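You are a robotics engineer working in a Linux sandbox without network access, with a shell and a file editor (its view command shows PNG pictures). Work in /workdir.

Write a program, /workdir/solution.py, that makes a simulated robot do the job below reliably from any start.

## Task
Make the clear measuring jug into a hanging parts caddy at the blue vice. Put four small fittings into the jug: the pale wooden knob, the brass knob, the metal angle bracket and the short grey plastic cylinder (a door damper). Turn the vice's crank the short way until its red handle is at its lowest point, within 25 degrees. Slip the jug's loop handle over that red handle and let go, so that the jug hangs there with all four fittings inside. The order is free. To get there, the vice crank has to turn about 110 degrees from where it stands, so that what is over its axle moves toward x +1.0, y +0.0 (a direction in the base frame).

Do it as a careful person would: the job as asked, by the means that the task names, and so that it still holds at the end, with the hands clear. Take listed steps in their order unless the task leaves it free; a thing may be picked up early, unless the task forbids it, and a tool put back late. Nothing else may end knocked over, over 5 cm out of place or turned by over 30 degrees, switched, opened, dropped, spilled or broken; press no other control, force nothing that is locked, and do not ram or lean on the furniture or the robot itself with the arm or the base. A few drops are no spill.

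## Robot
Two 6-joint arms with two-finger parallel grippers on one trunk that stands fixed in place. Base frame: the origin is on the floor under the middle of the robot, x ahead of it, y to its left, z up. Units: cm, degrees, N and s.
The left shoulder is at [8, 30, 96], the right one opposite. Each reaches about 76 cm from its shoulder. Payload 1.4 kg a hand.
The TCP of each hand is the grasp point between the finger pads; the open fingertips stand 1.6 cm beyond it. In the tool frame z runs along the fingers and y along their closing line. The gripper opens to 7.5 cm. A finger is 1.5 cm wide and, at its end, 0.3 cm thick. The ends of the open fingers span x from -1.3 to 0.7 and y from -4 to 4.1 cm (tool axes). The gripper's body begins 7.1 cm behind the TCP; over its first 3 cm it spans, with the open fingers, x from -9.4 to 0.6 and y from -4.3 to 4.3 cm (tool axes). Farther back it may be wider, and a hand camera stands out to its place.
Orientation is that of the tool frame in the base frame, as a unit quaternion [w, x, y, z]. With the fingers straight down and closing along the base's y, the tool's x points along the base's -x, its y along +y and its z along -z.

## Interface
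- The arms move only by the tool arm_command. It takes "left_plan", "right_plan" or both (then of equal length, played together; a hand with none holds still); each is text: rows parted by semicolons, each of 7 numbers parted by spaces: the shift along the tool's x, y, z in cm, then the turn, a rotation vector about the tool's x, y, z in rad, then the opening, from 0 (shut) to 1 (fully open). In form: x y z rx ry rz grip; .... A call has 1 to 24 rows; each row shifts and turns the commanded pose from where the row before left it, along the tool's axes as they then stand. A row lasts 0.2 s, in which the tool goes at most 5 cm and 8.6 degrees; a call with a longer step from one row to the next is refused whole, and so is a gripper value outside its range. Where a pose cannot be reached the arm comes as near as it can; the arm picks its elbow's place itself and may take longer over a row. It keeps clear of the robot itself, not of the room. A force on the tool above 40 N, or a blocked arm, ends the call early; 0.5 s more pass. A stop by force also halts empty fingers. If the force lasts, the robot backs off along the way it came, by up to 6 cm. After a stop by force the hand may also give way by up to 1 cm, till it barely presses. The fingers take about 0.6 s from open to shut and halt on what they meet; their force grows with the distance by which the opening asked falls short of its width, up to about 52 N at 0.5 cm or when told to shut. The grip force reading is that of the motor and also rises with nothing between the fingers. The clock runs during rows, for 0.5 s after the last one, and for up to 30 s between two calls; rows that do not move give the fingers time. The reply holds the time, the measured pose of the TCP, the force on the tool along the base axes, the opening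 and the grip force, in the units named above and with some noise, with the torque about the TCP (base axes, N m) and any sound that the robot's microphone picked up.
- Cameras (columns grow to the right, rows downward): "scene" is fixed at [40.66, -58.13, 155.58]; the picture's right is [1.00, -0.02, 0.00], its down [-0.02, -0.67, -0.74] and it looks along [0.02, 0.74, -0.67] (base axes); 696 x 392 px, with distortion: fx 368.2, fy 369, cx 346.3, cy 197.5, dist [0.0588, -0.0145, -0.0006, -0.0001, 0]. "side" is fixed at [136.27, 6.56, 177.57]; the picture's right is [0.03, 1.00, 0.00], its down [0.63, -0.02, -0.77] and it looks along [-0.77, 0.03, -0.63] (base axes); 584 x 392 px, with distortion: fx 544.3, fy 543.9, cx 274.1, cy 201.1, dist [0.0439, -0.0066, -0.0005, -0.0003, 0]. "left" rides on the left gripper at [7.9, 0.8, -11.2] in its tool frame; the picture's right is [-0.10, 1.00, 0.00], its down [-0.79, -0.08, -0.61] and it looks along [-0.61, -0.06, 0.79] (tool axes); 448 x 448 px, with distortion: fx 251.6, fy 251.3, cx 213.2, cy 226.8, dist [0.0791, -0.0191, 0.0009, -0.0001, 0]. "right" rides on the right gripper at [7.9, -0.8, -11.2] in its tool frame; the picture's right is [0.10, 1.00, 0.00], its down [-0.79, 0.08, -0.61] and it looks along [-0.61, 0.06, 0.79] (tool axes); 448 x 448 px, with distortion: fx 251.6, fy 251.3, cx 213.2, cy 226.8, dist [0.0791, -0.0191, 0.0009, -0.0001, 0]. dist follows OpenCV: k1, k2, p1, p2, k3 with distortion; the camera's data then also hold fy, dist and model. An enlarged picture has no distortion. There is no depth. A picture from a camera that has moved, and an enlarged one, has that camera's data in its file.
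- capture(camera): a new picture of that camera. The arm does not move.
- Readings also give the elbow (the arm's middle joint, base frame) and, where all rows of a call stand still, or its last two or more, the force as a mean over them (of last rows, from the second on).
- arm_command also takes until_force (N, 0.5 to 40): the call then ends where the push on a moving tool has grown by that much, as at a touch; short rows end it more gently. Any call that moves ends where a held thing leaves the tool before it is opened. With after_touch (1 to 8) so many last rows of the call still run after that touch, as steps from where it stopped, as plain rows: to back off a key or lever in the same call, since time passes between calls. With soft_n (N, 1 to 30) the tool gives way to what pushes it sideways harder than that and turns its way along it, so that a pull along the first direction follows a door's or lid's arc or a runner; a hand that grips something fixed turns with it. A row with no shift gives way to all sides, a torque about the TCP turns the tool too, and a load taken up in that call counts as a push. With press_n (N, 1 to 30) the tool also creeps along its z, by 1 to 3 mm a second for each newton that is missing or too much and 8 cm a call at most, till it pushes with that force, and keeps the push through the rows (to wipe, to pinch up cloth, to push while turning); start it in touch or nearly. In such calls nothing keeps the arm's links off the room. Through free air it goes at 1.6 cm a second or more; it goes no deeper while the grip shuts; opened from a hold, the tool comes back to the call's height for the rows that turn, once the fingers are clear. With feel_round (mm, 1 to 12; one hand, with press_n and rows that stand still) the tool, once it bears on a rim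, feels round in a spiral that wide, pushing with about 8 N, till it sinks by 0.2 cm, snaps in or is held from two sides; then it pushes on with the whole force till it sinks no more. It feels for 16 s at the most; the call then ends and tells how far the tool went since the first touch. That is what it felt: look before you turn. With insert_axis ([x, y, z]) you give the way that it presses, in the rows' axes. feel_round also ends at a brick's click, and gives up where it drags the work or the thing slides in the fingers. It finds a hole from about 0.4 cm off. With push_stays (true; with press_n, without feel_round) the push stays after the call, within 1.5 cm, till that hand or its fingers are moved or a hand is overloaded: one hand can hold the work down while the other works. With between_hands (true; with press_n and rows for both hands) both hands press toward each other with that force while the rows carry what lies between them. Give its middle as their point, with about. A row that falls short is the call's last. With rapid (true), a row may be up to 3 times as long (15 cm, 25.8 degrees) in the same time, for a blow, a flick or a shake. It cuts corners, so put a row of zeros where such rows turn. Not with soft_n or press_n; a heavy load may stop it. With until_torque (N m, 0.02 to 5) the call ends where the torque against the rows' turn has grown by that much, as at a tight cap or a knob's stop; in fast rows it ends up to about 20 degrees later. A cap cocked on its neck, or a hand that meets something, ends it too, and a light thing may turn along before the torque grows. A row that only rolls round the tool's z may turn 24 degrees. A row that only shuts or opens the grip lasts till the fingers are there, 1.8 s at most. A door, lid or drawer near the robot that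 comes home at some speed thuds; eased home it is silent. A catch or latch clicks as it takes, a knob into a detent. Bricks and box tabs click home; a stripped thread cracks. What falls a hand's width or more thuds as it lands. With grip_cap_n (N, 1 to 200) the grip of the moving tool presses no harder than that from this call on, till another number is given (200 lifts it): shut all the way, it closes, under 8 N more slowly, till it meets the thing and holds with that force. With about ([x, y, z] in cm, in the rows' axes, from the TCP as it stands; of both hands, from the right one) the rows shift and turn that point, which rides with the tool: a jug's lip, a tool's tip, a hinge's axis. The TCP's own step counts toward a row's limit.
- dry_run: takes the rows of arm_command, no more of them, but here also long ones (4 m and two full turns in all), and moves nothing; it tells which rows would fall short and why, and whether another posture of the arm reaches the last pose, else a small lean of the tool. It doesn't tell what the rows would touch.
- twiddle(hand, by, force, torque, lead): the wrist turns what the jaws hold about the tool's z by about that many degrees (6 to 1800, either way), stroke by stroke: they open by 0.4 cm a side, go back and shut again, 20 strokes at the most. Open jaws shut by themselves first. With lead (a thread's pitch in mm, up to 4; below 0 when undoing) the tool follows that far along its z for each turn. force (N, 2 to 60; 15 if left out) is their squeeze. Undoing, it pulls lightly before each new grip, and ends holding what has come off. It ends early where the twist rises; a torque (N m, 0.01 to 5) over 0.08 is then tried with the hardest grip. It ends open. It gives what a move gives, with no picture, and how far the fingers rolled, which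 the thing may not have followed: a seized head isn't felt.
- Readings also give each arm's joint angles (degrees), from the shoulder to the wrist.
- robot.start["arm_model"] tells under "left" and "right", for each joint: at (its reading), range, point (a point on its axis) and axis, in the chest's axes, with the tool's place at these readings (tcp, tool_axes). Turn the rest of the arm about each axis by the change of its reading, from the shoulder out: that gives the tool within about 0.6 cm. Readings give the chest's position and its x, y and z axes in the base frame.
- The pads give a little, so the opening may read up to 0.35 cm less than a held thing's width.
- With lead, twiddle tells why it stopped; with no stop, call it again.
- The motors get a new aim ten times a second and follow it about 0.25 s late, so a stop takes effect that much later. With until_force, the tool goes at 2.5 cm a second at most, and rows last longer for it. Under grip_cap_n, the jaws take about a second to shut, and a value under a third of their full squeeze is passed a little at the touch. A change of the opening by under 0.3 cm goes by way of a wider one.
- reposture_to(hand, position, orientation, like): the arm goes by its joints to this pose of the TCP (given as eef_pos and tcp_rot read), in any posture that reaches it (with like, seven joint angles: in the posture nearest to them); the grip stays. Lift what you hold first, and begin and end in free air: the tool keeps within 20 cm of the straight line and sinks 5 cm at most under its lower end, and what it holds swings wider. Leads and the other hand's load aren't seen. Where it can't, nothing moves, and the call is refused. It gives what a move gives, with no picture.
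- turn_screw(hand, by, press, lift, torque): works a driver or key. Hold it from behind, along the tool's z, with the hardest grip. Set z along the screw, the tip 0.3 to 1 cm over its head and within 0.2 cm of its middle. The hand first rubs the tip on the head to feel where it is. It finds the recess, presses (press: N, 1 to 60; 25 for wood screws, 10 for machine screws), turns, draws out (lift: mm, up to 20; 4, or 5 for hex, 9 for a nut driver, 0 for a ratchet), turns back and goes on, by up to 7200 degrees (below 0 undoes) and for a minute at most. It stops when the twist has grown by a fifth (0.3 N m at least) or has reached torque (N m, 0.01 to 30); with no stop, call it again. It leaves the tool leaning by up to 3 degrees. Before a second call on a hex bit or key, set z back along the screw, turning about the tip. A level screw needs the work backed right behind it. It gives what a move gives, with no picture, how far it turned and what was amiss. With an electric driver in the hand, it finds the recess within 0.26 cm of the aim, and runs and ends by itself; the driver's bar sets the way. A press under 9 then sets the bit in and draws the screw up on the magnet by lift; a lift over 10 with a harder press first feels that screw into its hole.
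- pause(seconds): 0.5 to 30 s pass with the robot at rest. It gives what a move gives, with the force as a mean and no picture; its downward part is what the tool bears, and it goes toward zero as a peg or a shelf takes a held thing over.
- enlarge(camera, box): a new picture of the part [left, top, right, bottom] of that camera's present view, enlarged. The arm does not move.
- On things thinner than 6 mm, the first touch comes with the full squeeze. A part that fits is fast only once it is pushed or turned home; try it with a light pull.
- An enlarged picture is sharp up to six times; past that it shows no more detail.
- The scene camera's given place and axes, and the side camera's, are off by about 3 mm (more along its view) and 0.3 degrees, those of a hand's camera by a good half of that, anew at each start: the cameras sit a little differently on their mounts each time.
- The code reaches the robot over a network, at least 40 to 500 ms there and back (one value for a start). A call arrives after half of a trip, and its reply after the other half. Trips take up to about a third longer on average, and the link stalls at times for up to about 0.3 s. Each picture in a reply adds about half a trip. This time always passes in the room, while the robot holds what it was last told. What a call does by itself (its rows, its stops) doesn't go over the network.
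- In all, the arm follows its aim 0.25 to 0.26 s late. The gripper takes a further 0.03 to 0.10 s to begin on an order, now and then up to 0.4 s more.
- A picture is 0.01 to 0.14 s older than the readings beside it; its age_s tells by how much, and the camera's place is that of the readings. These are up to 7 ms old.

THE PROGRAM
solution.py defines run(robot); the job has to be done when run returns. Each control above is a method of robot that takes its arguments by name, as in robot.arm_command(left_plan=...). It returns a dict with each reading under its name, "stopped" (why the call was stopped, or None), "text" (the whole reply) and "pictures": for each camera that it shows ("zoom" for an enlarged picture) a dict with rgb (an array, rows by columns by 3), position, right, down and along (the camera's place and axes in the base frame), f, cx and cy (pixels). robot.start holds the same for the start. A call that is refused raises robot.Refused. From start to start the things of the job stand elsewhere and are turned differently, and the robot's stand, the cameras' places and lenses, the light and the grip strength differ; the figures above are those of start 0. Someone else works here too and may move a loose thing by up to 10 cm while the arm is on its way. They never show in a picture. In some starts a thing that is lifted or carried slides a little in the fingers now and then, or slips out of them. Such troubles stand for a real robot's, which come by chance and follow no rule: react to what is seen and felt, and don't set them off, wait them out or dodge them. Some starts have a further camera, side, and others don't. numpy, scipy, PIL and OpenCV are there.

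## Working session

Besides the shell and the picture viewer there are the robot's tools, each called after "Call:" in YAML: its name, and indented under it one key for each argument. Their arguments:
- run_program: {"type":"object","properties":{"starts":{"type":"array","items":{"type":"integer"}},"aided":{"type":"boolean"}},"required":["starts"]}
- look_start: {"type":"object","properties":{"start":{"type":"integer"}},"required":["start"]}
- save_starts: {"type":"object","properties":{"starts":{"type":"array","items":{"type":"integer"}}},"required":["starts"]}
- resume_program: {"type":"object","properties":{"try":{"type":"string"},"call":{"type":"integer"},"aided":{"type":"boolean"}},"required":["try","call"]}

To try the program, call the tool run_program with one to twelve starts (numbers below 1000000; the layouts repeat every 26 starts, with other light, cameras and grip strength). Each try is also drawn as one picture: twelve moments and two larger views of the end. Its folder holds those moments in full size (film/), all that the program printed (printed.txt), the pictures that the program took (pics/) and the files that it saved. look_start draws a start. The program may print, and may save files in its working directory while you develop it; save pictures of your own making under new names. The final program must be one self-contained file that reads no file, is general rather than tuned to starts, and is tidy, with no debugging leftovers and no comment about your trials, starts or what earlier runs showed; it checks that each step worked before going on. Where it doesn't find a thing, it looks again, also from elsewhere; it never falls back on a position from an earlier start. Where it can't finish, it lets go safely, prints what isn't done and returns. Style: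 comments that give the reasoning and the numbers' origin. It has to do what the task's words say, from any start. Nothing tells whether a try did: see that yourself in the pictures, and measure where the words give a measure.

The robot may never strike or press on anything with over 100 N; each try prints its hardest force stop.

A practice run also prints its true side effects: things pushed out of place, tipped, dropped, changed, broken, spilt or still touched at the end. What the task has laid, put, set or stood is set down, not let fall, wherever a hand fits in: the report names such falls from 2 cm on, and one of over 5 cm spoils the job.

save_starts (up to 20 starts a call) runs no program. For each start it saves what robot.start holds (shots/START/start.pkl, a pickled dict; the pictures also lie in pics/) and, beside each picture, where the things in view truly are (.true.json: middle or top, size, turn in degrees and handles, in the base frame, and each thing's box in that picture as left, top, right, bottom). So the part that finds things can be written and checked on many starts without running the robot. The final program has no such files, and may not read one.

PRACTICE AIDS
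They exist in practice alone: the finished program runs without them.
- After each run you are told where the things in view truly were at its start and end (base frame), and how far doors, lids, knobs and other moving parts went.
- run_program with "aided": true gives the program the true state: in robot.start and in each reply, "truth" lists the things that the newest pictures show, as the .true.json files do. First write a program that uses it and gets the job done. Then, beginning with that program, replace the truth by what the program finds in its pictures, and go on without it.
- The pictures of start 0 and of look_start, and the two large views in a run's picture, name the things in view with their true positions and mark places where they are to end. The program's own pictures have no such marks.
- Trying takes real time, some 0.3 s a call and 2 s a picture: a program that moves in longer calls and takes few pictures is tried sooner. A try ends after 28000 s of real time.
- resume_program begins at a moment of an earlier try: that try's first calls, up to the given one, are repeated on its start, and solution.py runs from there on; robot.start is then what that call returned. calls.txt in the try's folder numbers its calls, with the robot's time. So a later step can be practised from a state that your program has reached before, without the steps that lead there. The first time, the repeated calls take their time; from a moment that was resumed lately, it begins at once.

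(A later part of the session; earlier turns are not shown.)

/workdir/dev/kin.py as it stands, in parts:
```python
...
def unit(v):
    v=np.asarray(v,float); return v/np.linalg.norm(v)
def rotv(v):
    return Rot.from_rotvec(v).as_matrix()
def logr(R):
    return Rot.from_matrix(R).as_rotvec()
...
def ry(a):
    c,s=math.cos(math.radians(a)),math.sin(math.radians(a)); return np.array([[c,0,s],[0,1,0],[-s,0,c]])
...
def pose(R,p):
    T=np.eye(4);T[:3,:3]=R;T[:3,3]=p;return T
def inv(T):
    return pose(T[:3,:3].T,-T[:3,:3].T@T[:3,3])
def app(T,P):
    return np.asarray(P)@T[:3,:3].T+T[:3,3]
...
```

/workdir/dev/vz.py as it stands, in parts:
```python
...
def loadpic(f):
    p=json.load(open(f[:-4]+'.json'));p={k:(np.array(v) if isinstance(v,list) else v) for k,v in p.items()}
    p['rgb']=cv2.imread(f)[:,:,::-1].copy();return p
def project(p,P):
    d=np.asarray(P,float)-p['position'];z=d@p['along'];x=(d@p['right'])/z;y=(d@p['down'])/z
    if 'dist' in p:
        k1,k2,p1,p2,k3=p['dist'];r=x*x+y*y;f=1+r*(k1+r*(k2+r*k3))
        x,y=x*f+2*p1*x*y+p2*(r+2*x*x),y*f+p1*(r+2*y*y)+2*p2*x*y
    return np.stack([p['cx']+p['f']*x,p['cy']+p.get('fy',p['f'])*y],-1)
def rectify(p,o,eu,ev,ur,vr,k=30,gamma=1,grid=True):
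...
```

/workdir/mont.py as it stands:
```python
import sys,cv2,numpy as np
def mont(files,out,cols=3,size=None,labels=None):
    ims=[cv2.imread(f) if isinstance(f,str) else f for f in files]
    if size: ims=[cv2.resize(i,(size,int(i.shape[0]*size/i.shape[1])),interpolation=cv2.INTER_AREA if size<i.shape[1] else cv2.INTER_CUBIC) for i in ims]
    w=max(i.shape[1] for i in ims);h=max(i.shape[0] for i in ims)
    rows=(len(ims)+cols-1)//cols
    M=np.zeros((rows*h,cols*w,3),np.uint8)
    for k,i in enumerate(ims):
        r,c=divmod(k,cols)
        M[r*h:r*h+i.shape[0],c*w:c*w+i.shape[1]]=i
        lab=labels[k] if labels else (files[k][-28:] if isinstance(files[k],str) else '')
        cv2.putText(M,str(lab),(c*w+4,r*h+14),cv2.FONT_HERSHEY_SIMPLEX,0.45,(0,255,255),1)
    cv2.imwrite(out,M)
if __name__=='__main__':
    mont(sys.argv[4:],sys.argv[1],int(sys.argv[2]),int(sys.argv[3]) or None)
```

View /workdir/v/a.png

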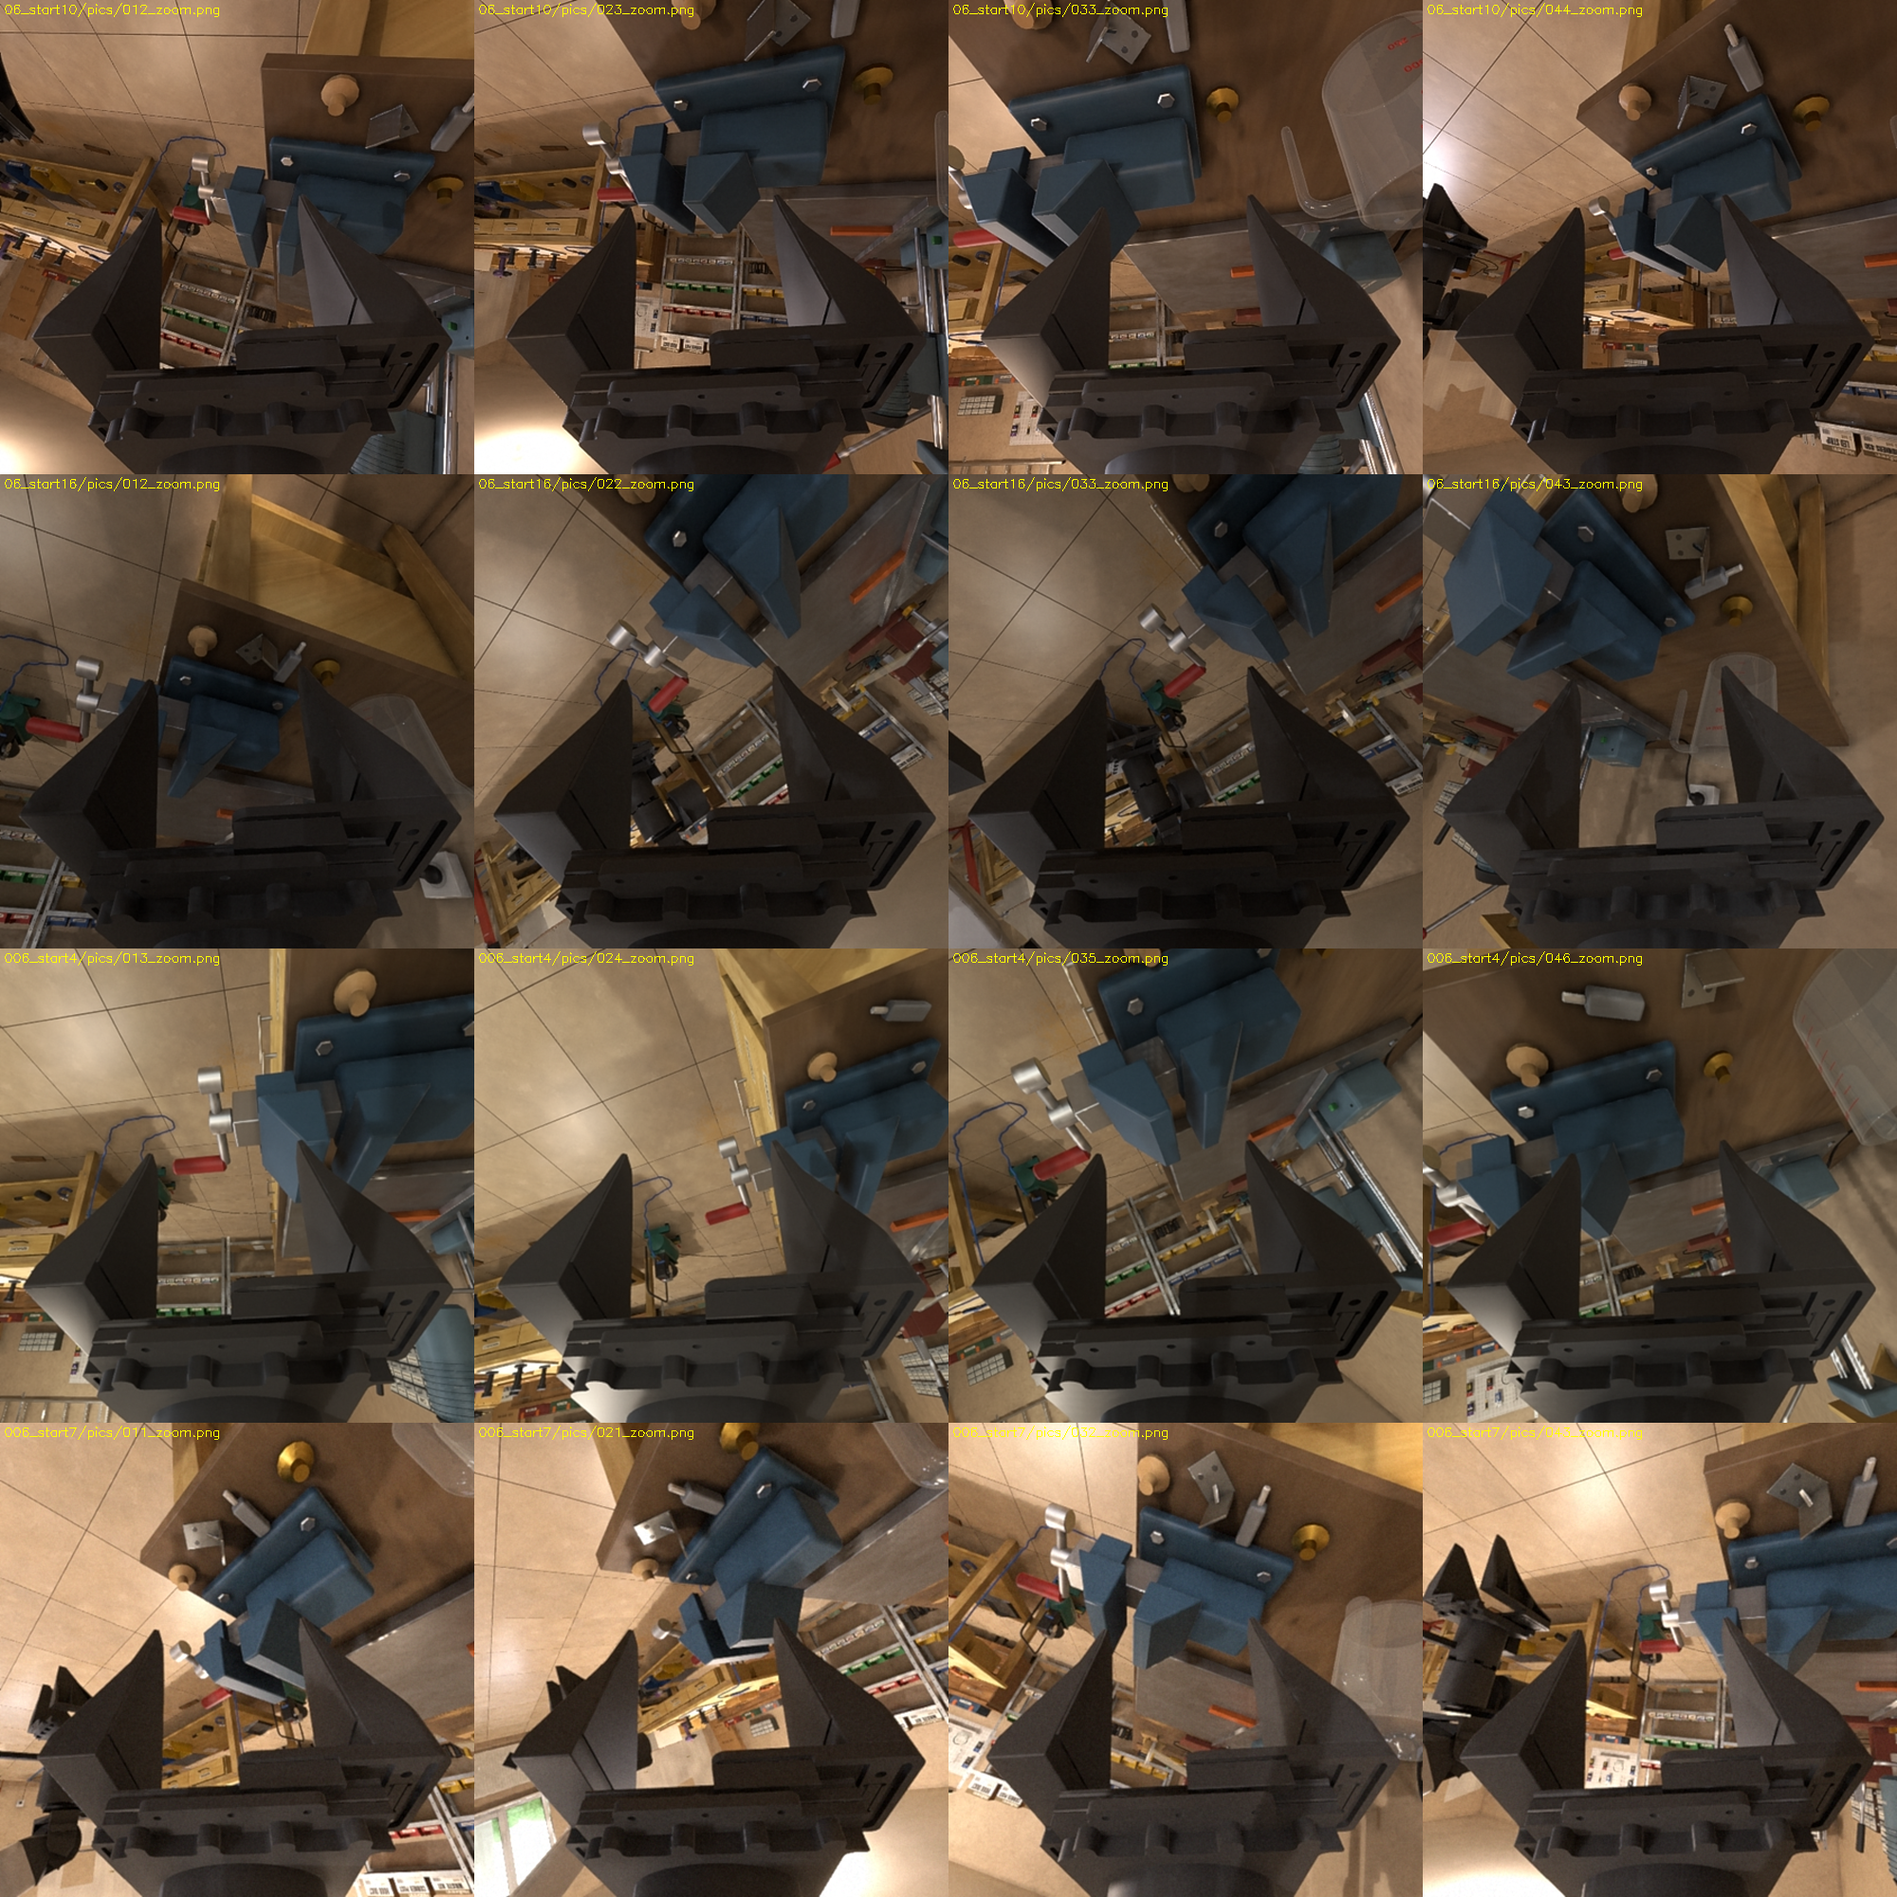

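```bash
cd /workdir; cat >> dev/vz.py <<'E'
def loadrun(d):
    return pickle.load(open(f'/workdir/runs/{d}/log.pkl','rb'))
def getz(L,tag):
    return [l['pics']['zoom'] for l in L if l['tag']==tag]
def startof(L): return [l for l in L if l['tag']=='start'][0]
E
cat > dev/t2.py <<'E'
from vz import *
ims=[]
for d,tag in (('006_start10','zoom scene vice'),('006_start16','zoom side vice')):
    L=loadrun(d);V=startof(L)['V'];p=getz(L,tag)[0]
    ims.append(rectify(p,app(V,[5.5,0,0]),V[:3,1],V[:3,2],(-4,26),(-3,16),32,.5))
for d,tag in (('006_start10','zoom scene vice'),('006_start16','zoom side vice')):
    L=loadrun(d);V=startof(L)['V'];p=getz(L,tag)[0]
    ims.append(rectify(p,app(V,[0,0,5.2]),V[:3,1],-V[:3,0],(-11,19),(-10,8),32,.5))
for d,tag in (('006_start10','zoom scene vice'),('006_start16','zoom side vice')):
    L=loadrun(d);V=startof(L)['V'];p=getz(L,tag)[0]
    ims.append(rectify(p,app(V,[0,0,0]),V[:3,1],-V[:3,0],(-2,28),(-10,10),32,.5))
mont(ims,'/workdir/v/a.png',2)
E
cd dev; python3 t2.py
```

```text
(no output)
```

View /workdir/v/a.png

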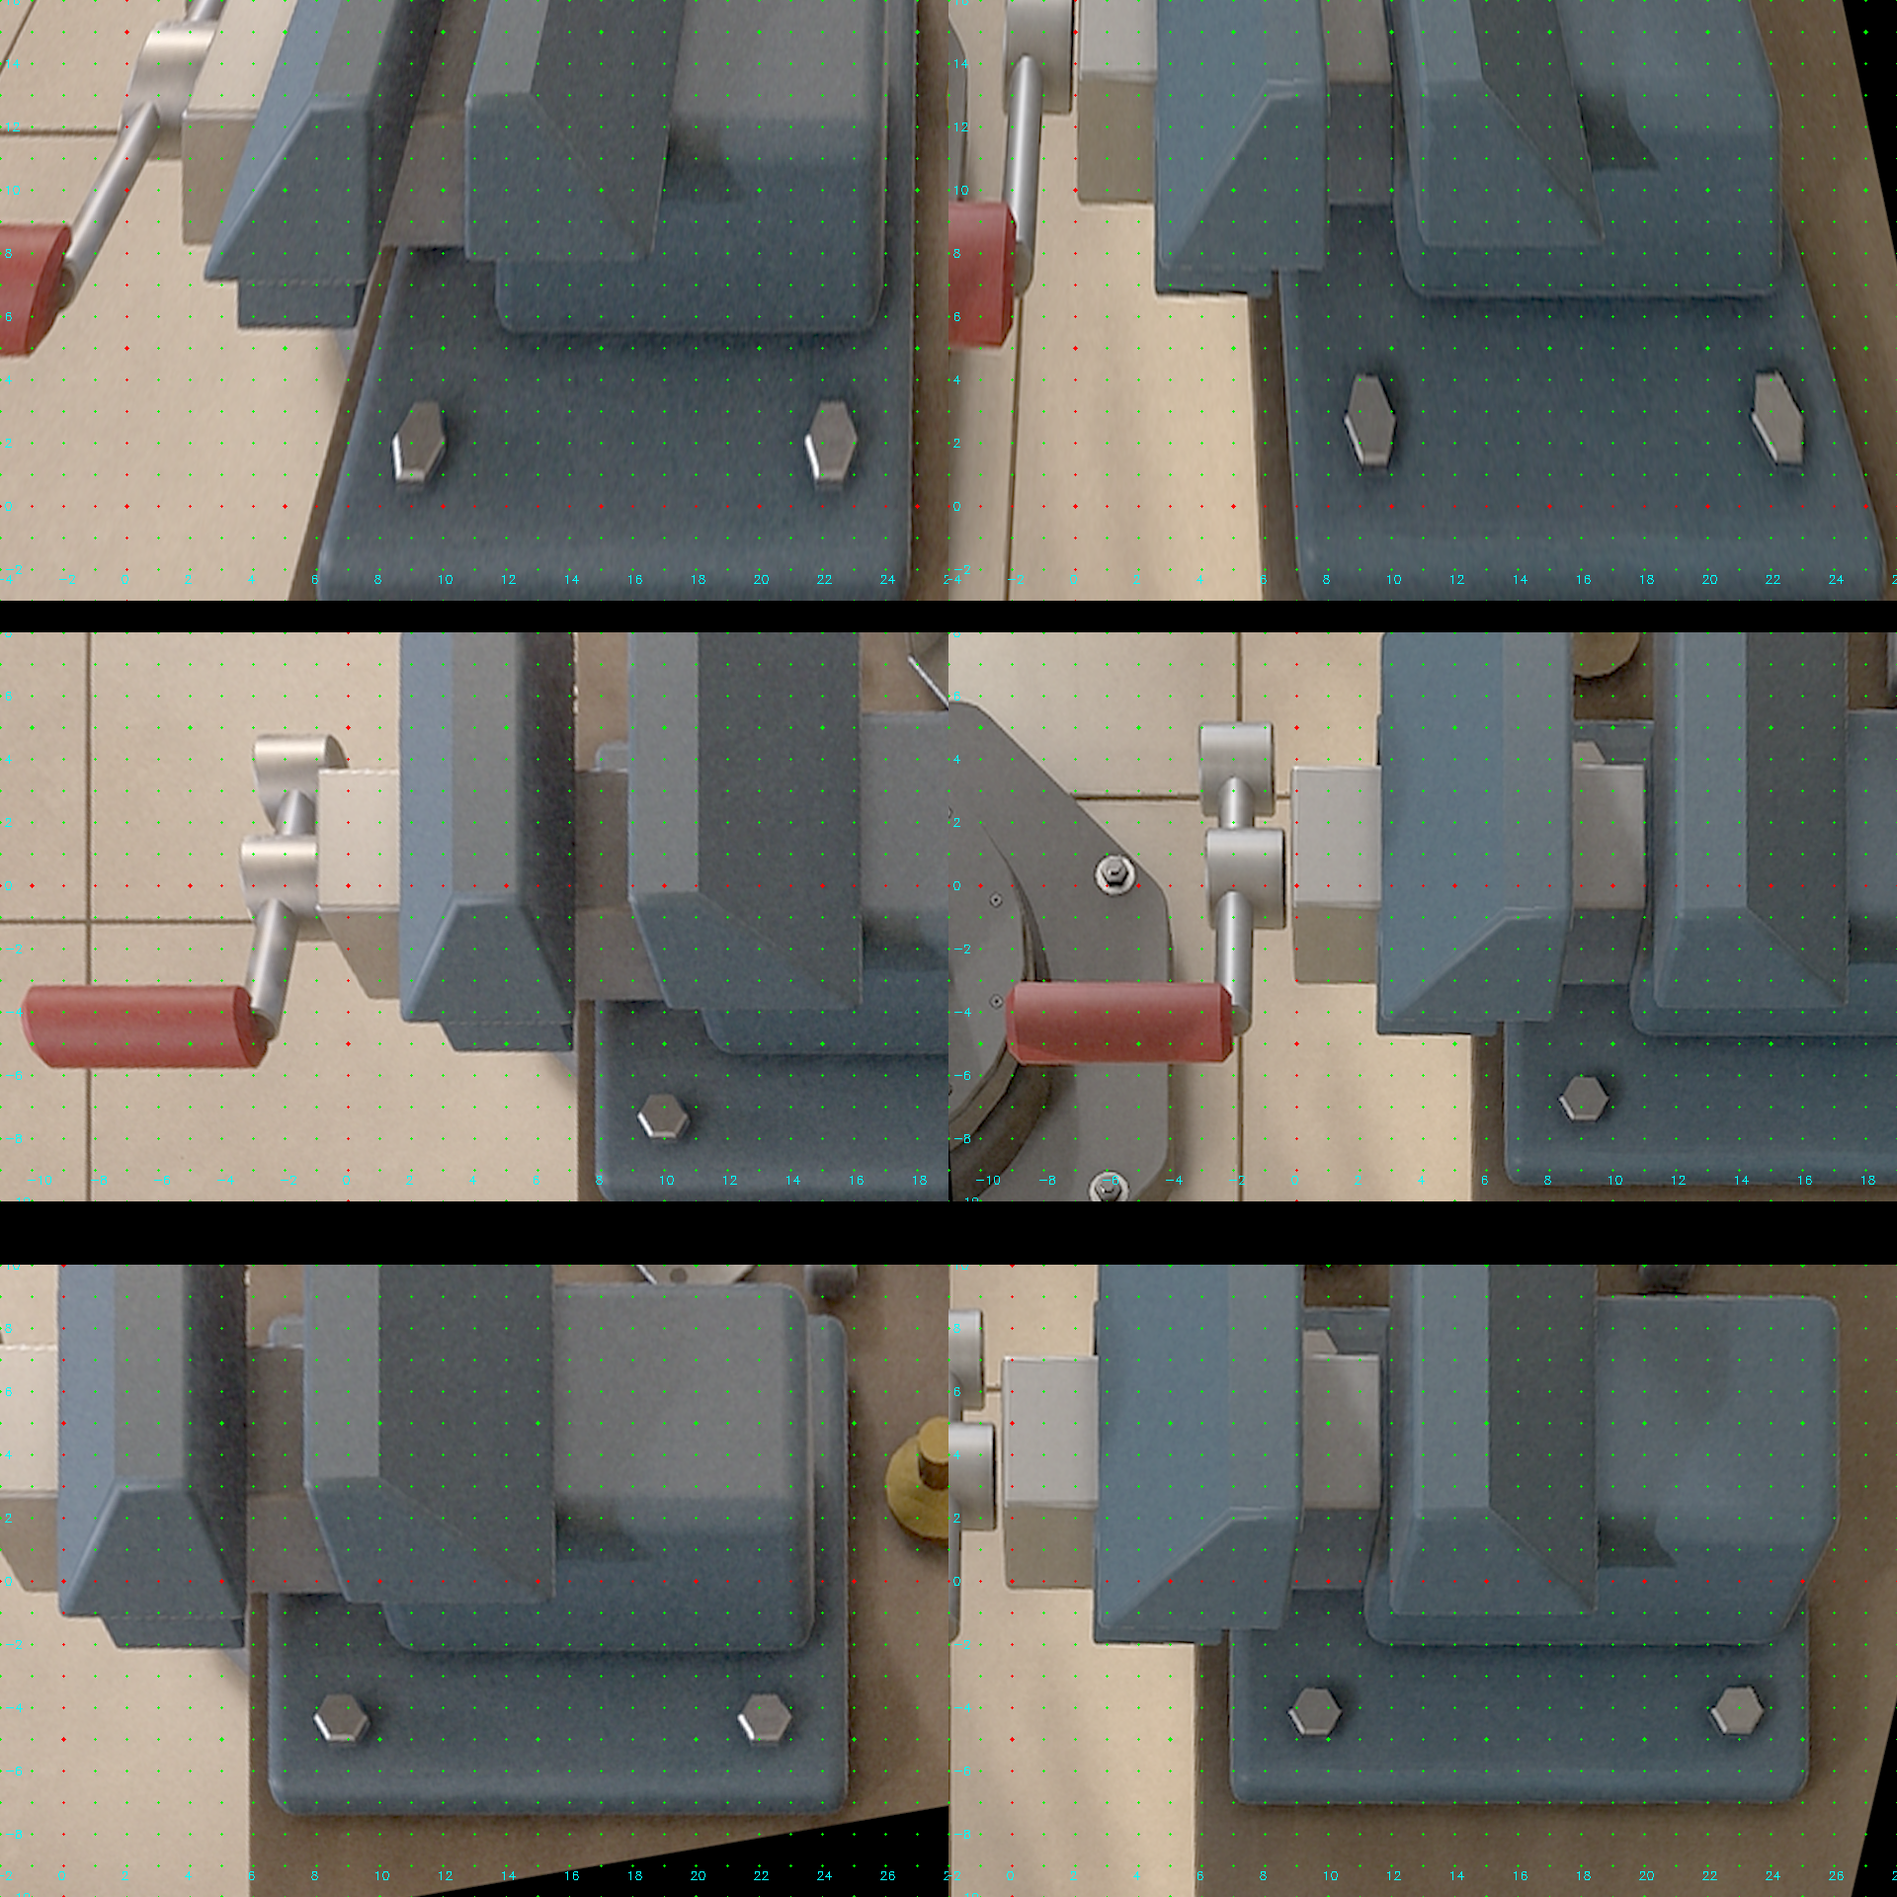

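```bash
cd /workdir; cat > dev/geo.py <<'E'
from vz import *
from scipy.spatial import ConvexHull
class Solid:
    def __init__(s,pts,crease=25):
        s.v=np.asarray(pts,float);h=ConvexHull(s.v)
        s.eq=h.equations[np.unique(np.round(h.equations,4),axis=0,return_index=True)[1]]
        E=[];N=[]
        for i,(tri,nb) in enumerate(zip(h.simplices,h.neighbors)):
            for k in range(3):
                j=nb[k]
                if j>i and h.equations[i,:3]@h.equations[j,:3]<.9995:
                    E.append([tri[(k+1)%3],tri[(k+2)%3]]);N.append([h.equations[i,:3],h.equations[j,:3]])
        s.E=np.array(E);s.N=np.array(N);s.sharp=(s.N[:,0]*s.N[:,1]).sum(1)<math.cos(math.radians(crease))
def box(x0,x1,y0,y1,z0,z1,r=0):
    if not r: return np.array([[x,y,z] for x in (x0,x1) for y in (y0,y1) for z in (z0,z1)])
    return rounded(box(x0+r,x1-r,y0+r,y1-r,z0+r,z1-r),r)
BALL=np.array([unit(v) for v in np.ndindex(3,3,3) for v in [np.array(v)-1] if np.any(v)])
def rounded(P,r): return (np.asarray(P)[:,None]+r*BALL).reshape(-1,3)
def lathe(prof,axis,at=(0,0,0),n=20):
    a=np.arange(n)*2*np.pi/n
    P=np.array([[r*math.cos(t),r*math.sin(t),h] for r,h in prof for t in a])
    return np.roll(P,(axis+1)%3,axis=1)+at
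def hidden(P,eye,solids,slack=.08):
    out=np.zeros(len(P),bool);D=eye-P
    for s in solids:
        a=P@s.eq[:,:3].T+s.eq[:,3]+slack;b=D@s.eq[:,:3].T
        t=-a/np.where(np.abs(b)<1e-9,1e-9,b)
        out|=np.maximum(np.where(b<0,t,-9).max(1),0)<np.minimum(np.where(b>=0,t,9).min(1),1)
    return out
def edges(solids,eye,gap=.5,occl=None):
    out=[]
    for k,s in enumerate(solids):
        A=s.v[s.E[:,0]];B=s.v[s.E[:,1]];f=np.einsum('ijk,ik->ij',s.N,eye-A)>0
        sil=f[:,0]!=f[:,1];use=np.nonzero(sil|(f[:,0]&s.sharp))[0]
        n=np.maximum(1,np.round(np.linalg.norm(B-A,axis=1)[use]/gap)).astype(int)
        e=np.repeat(use,n);t=np.concatenate([(np.arange(m)+.5)/m for m in n])
        P=A[e]+(B-A)[e]*t[:,None];T=(B-A)[e];T/=np.linalg.norm(T,axis=1)[:,None]
        ok=~hidden(P,eye,[o for o in solids if o is not s]+(occl or []))
        out.append(dict(P=P[ok],T=T[ok],sil=sil[e][ok],k=np.full(ok.sum(),k),a=s.E[e,0][ok],b=s.E[e,1][ok],t=t[ok]))
    return {k:np.concatenate([o[k] for o in out]) for k in out[0]}
def campose(p): 
    U,_,Vt=np.linalg.svd(np.array([p['right'],p['down'],p['along']]).T)
    return pose(U@Vt,p['position'])
def pix(p,Pc): return np.stack([p['cx']+p['f']*Pc[...,0]/Pc[...,2],p['cy']+p['f']*Pc[...,1]/Pc[...,2]],-1)
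def features(rgb):
    im=cv2.GaussianBlur(rgb.astype(np.float32),(0,0),.8);s=im.sum(2)+30
    return np.dstack([np.log(s),2.5*(im[...,0]-im[...,2])/s,2.5*(2*im[...,1]-im[...,0]-im[...,2])/s])
def search(F,u,n,rng):
    s=np.arange(-rng-1,rng+2);t=np.stack([-n[:,1],n[:,0]],1);prof=0
    for o in (-1.5,0,1.5):
        m=(u[:,None]+s[None,:,None]*n[:,None]+o*t[:,None]).astype(np.float32)
        prof=prof+cv2.remap(F,m[...,0],m[...,1],cv2.INTER_LINEAR,borderMode=cv2.BORDER_REPLICATE)/3
    g=np.linalg.norm(prof[:,2:]-prof[:,:-2],axis=2);s=s[1:-1]
    pk=np.zeros_like(g);pk[:,1:-1]=g[:,1:-1]*((g[:,1:-1]>=g[:,2:])&(g[:,1:-1]>=g[:,:-2]))
    sc=pk/(pk+.12)*np.exp(-.5*(s/(.7*rng))**2)
    k=np.clip(sc.argmax(1),1,len(s)-2);i=np.arange(len(u))
    den=g[i,k-1]-2*g[i,k]+g[i,k+1]
    off=s[k]+np.clip(.5*(g[i,k-1]-g[i,k+1])/np.minimum(den,-1e-6),-.5,.5)
    return off,np.clip((pk[i,k]-.03)/.1,0,1)
def finger_solids(opening,grow=0):
    out=[]
    for sg in (1,-1):
        y=opening/2
        tip=[[x,sg*(y+t),z] for x,z,ts in ((.7,1.6,(0,.3)),(-.5,1.6,(0,.3)),(.7,-1.2,(.05,.9)),(-3.3,-1.2,(.05,.9))) for t in ts]
        root=[[x,sg*(y+t),z] for x,z,ts in ((.7,-1.2,(.05,.9)),(-3.3,-1.2,(.05,.9)),(.7,-4.7,(.3,2.55)),(-6,-3.6,(.3,2.1)),(-9.4,-4.8,(.3,2.55)),(.7,-6.6,(.3,2.55)),(-9.4,-6.6,(.3,2.55))) for t in ts]
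        out+=[tip,root]
    out+=[box(-9.4,.7,-4.3,4.3,-8.2,-5.8),lathe([(2.9,-8),(2.9,-14)],2,(-4.4,0,0),8)]
    return [Solid(rounded(o,grow) if grow else o) for o in out]
def draw(p,C,S,col=(0,255,0),k=2,im=None):
    if im is None: im=cv2.resize((255*(p['rgb'][:,:,::-1]/255.)**.6).astype(np.uint8),None,fx=k,fy=k,interpolation=cv2.INTER_CUBIC)
    Pc=app(inv(C),S);u=pix(p,Pc[Pc[:,2]>1])
    for x,y in (u+.5)*k-.5: 
        if abs(x)<5000 and abs(y)<5000: cv2.circle(im,(int(round(x)),int(round(y))),1,col,-1)
    return im
VP=dict(bx=6.5,by0=6.9,by1=24.9,bz=1.5,ox=3.3,oy0=10.8,oy1=22.8,oz=8,jx=5.5,fy0=10.9,fy1=16.4,fy2=13,fz0=7.3,jz=12.4,my0=2.7,my1=7.8,my2=6,mz0=6.6,cx0=2.2,cx1=3.3,cy0=2.6,cy1=6.5,cz0=2.5,sx=2.,sy=0.,sz=2.,
 hr=1.4,hy0=-2.7,hy1=-.2,ar=.55,ay=-1.7,wr=1.3,wy0=-2.8,wy1=-.6,wd=4.2,pr=1.2,py0=-9,py1=-2,tx=-15,ty=5.9,tz=2.5,lx=5.,ly0=9.3,ly1=22.3,lz=2.,lr=.75)
def vice_pts(v,turn=70):
    g=type('o',(),v);o=[]
    o.append(box(-g.bx,g.bx,g.by0,g.by1,0,g.bz,.4))
    o.append(box(-g.ox,g.ox,g.oy0,g.oy1,g.bz-.5,g.oz,.6))
    o.append([[x,y,z] for x in(-g.jx,g.jx) for y,z in((g.fy0,g.fz0),(g.fy1,g.fz0),(g.fy2,g.jz),(g.fy0,g.jz))])
    o.append([[x,y,z] for x in(-g.jx,g.jx) for y,z in((g.my0,g.mz0),(g.my1,g.mz0),(g.my1,g.jz),(g.my2,g.jz))])
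    o.append(box(g.cx0,g.cx1,g.cy0,g.cy1,g.cz0,7));o.append(box(-g.cx1,-g.cx0,g.cy0,g.cy1,g.cz0,7))
    o.append(box(-g.sx,g.sx,g.sy,12,5.2-g.sz,5.2+g.sz))
    K=pose(ry(turn),[0,0,5.2])
    o.append(app(K,lathe([(g.hr,g.hy0),(g.hr,g.hy1)],1)))
    o.append(app(K,lathe([(g.ar,-4),(g.ar,6)],2,(0,g.ay,0))))
    o.append(app(K,lathe([(g.wr,g.wy0),(g.wr,g.wy1)],1,(0,0,-g.wd))))
    o.append(app(K,lathe([(g.pr-.3,g.py0),(g.pr,g.py0+.3),(g.pr,g.py1-.3),(g.pr-.3,g.py1)],1,(0,0,6))))
    o.append(box(g.tx,18,g.ty,60,-g.tz,0))
    for x in(-g.lx,g.lx):
        for y in(g.ly0,g.ly1): o.append(lathe([(g.lr,1),(g.lr,g.lz)],2,(x,y,0),6))
    return [np.array(a,float) for a in o]
def vice_solids(v,turn=70):
    return [Solid(a,50) if i not in(2,3) else Solid(a) for i,a in enumerate(vice_pts(v,turn))]
def vice_edges(S,eye,gap=.6):
    e=edges(S,eye,gap);ok=(e['P'][:,0]<17)&(e['P'][:,1]<59)
    return {k:v[ok] for k,v in e.items()}
def delta(x): return pose(rotv(x[3:6]),x[:3])
def observe(p,F,C,e,rng,T=None,fing=None):
    Ci=inv(C);Pc=app(Ci,e['P']);u=pix(p,Pc);t=pix(p,app(Ci,e['P']+.01*e['T']))-u;t/=np.linalg.norm(t,axis=1)[:,None]+1e-12
    n=np.stack([-t[:,1],t[:,0]],1);H,W=F.shape[:2]
    ok=(Pc[:,2]>2)&(u>3).all(1)&(u<[W-4,H-4]).all(1)
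    if fing is not None: ok&=~hidden(app(T,Pc),T[:3,3],fing)
    off,w=search(F,u[ok],n[ok],rng)
    return ok,u[ok]+off[:,None]*n[ok],n[ok],w
def fitcam(p,F,C,S,rngs,T=None,fing=None,sig=(1.5,5)):
    C0=C.copy();x=np.zeros(6);pri=np.array([1/sig[0]]*3+[57.3/sig[1]]*3)
    for rng in rngs:
        C=C0@delta(x);e=vice_edges(S,C[:3,3]);ok,z,n,w=observe(p,F,C,e,rng,T,fing);P=e['P'][ok]
        f=lambda x:((pix(p,app(inv(C0@delta(x)),P))-z)*n).sum(1)
        sc=max(rng/4,.7)
        for it in range(4):
            r=f(x);Jm=np.stack([(f(x+1e-4*d)-r)/1e-4 for d in np.eye(6)],1);W=w/(1+(r/sc)**2)/sc**2/8
            x=x-np.linalg.solve(Jm.T@(Jm*W[:,None])+np.diag(pri**2),Jm.T@(W*r)+pri**2*x)
    return C0@delta(x),(w*(np.abs(f(x))<1.2)).sum()/max(len(w),1)
E
cat > dev/t3.py <<'E'
from geo import *
S=vice_solids(VP);views=[]
for d in ('006_start10','006_start16','006_start4','006_start7'):
    L=loadrun(d);V=startof(L)['V']
    for l in L:
        if l['tag'] in('zoom scene vice','zoom side vice','zoom scene bits','zoom side bits'):
            p=l['pics']['zoom'];views.append(dict(p=p,C0=inv(V)@campose(p),T=None,fing=None,d=d))
for n in ('004','005','009','010'):
    p=loadpic(f'/workdir/runs/003_start17/pics/{n}_zoom.png');views.append(dict(p=p,C0=inv(pose(np.eye(3),[61,-2.2,86]))@campose(p),T=None,fing=None,d='17'))
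for v in views:
    v['F']=features(v['p']['rgb']);v['C'],q=fitcam(v['p'],v['F'],v['C0'],S,(16,12,8,6,4),sig=(.4,.3));print(v['d'],q)
def bundle(views,VP,rng):
    keys=list(VP);S=vice_solids(VP);pts=vice_pts(VP);K=len(keys)
    dP=[]
    for k in keys:
        w=dict(VP);w[k]+=1e-3;dP.append([(a-b)/1e-3 for a,b in zip(vice_pts(w),pts)])
    n=K+6*len(views);H=np.zeros((n,n));g=np.zeros(n);H[:K,:K]+=np.eye(K)/.5**2
    for i,v in enumerate(views):
        p=v['p'];C=v['C'];e=vice_edges(S,C[:3,3],.4);ok,z,nn,w=observe(p,v['F'],C,e,rng,v['T'],v['fing']);e={k:a[ok] for k,a in e.items()}
        f=lambda x,P:((pix(p,app(inv(C@delta(x)),P))-z)*nn).sum(1)
        r=f(np.zeros(6),e['P']);Jc=np.stack([(f(1e-5*d,e['P'])-r)/1e-5 for d in np.eye(6)],1)
        off=np.cumsum([0]+[len(a) for a in pts]);Js=[]
        for k in range(K):
            D=np.concatenate(dP[k]);D=D[off[e['k']]+e['a']]*(1-e['t'][:,None])+D[off[e['k']]+e['b']]*e['t'][:,None]
            Js.append((f(np.zeros(6),e['P']+1e-3*D)-r)/1e-3)
        Jm=np.hstack([np.stack(Js,1),Jc]);sc=max(1,rng/3);W=w/(1+(r/sc)**2)/sc**2/8;ix=np.r_[0:K,K+6*i:K+6*i+6]
        H[np.ix_(ix,ix)]+=Jm.T@(Jm*W[:,None]);g[ix]+=Jm.T@(W*r)
        D=inv(v['C0'])@C;x0=np.r_[D[:3,3],logr(D[:3,:3])];pr=np.array([1/.3]*3+[57.3/.25]*3 if v['T'] is None else [1/3]*3+[57.3/10]*3)**2
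        H[ix[K:],ix[K:]]+=pr;g[ix[K:]]+=pr*x0
    x=-np.linalg.solve(H,g)
    for i,v in enumerate(views): v['C']=v['C']@delta(x[K+6*i:K+6*i+6])
    return {k:VP[k]+x[j] for j,k in enumerate(keys)}
for rng in (14,12,10,10,8,8,6,6,5,4,4,3,3): VP=bundle(views,VP,rng)
print({k:round(float(v),2) for k,v in VP.items()});pickle.dump((VP,views),open('vp.pkl','wb'))
S=vice_solids(VP)
mont([draw(v['p'],v['C'],vice_edges(S,v['C'][:3,3],.3)['P']) for v in [views[i] for i in (0,2,4,8,10,-1)]],'/workdir/v/a.png',2,1000)
E
cd dev; time python3 t3.py
```

```text
006_start10 0.45105952
006_start10 0.46685582
006_start10 0.29213777
006_start10 0.29863128
006_start16 0.32636684
006_start16 0.48206475
006_start16 0.360785
006_start16 0.39836702
006_start4 0.26569992
006_start4 0.3617299
006_start4 0.35404095
006_start4 0.36330962
006_start7 0.2948568
006_start7 0.31868005
006_start7 0.3993429
17 0.42363316
17 0.31228977
17 0.37276164
17 0.32704595
{'bx': 7.47, 'by0': 6.95, 'by1': 24.89, 'bz': 1.73, 'ox': 3.49, 'oy0': 11.0, 'oy1': 23.81, 'oz': 8.4, 'jx': 5.94, 'fy0': 10.98, 'fy1': 16.8, 'fy2': 12.94, 'fz0': 8.57, 'jz': 13.44, 'my0': 2.72, 'my1': 7.93, 'my2': 6.09, 'mz0': 7.86, 'cx0': 2.46, 'cx1': 3.57, 'cy0': 2.61, 'cy1': 6.52, 'cz0': 2.57, 'sx': 2.17, 'sy': -0.06, 'sz': 2.13, 'hr': 1.4, 'hy0': -2.68, 'hy1': -0.36, 'ar': 0.49, 'ay': -1.77, 'wr': 1.29, 'wy0': -2.99, 'wy1': -0.76, 'wd': 4.78, 'pr': 1.07, 'py0': -8.73, 'py1': -1.92, 'tx': -15.92, 'ty': 6.03, 'tz': 2.41, 'lx': 5.51, 'ly0': 9.4, 'ly1': 22.4, 'lz': 2.26, 'lr': 0.81}
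real	0m10.069s
user	0m16.333s
sys	0m0.352s
```

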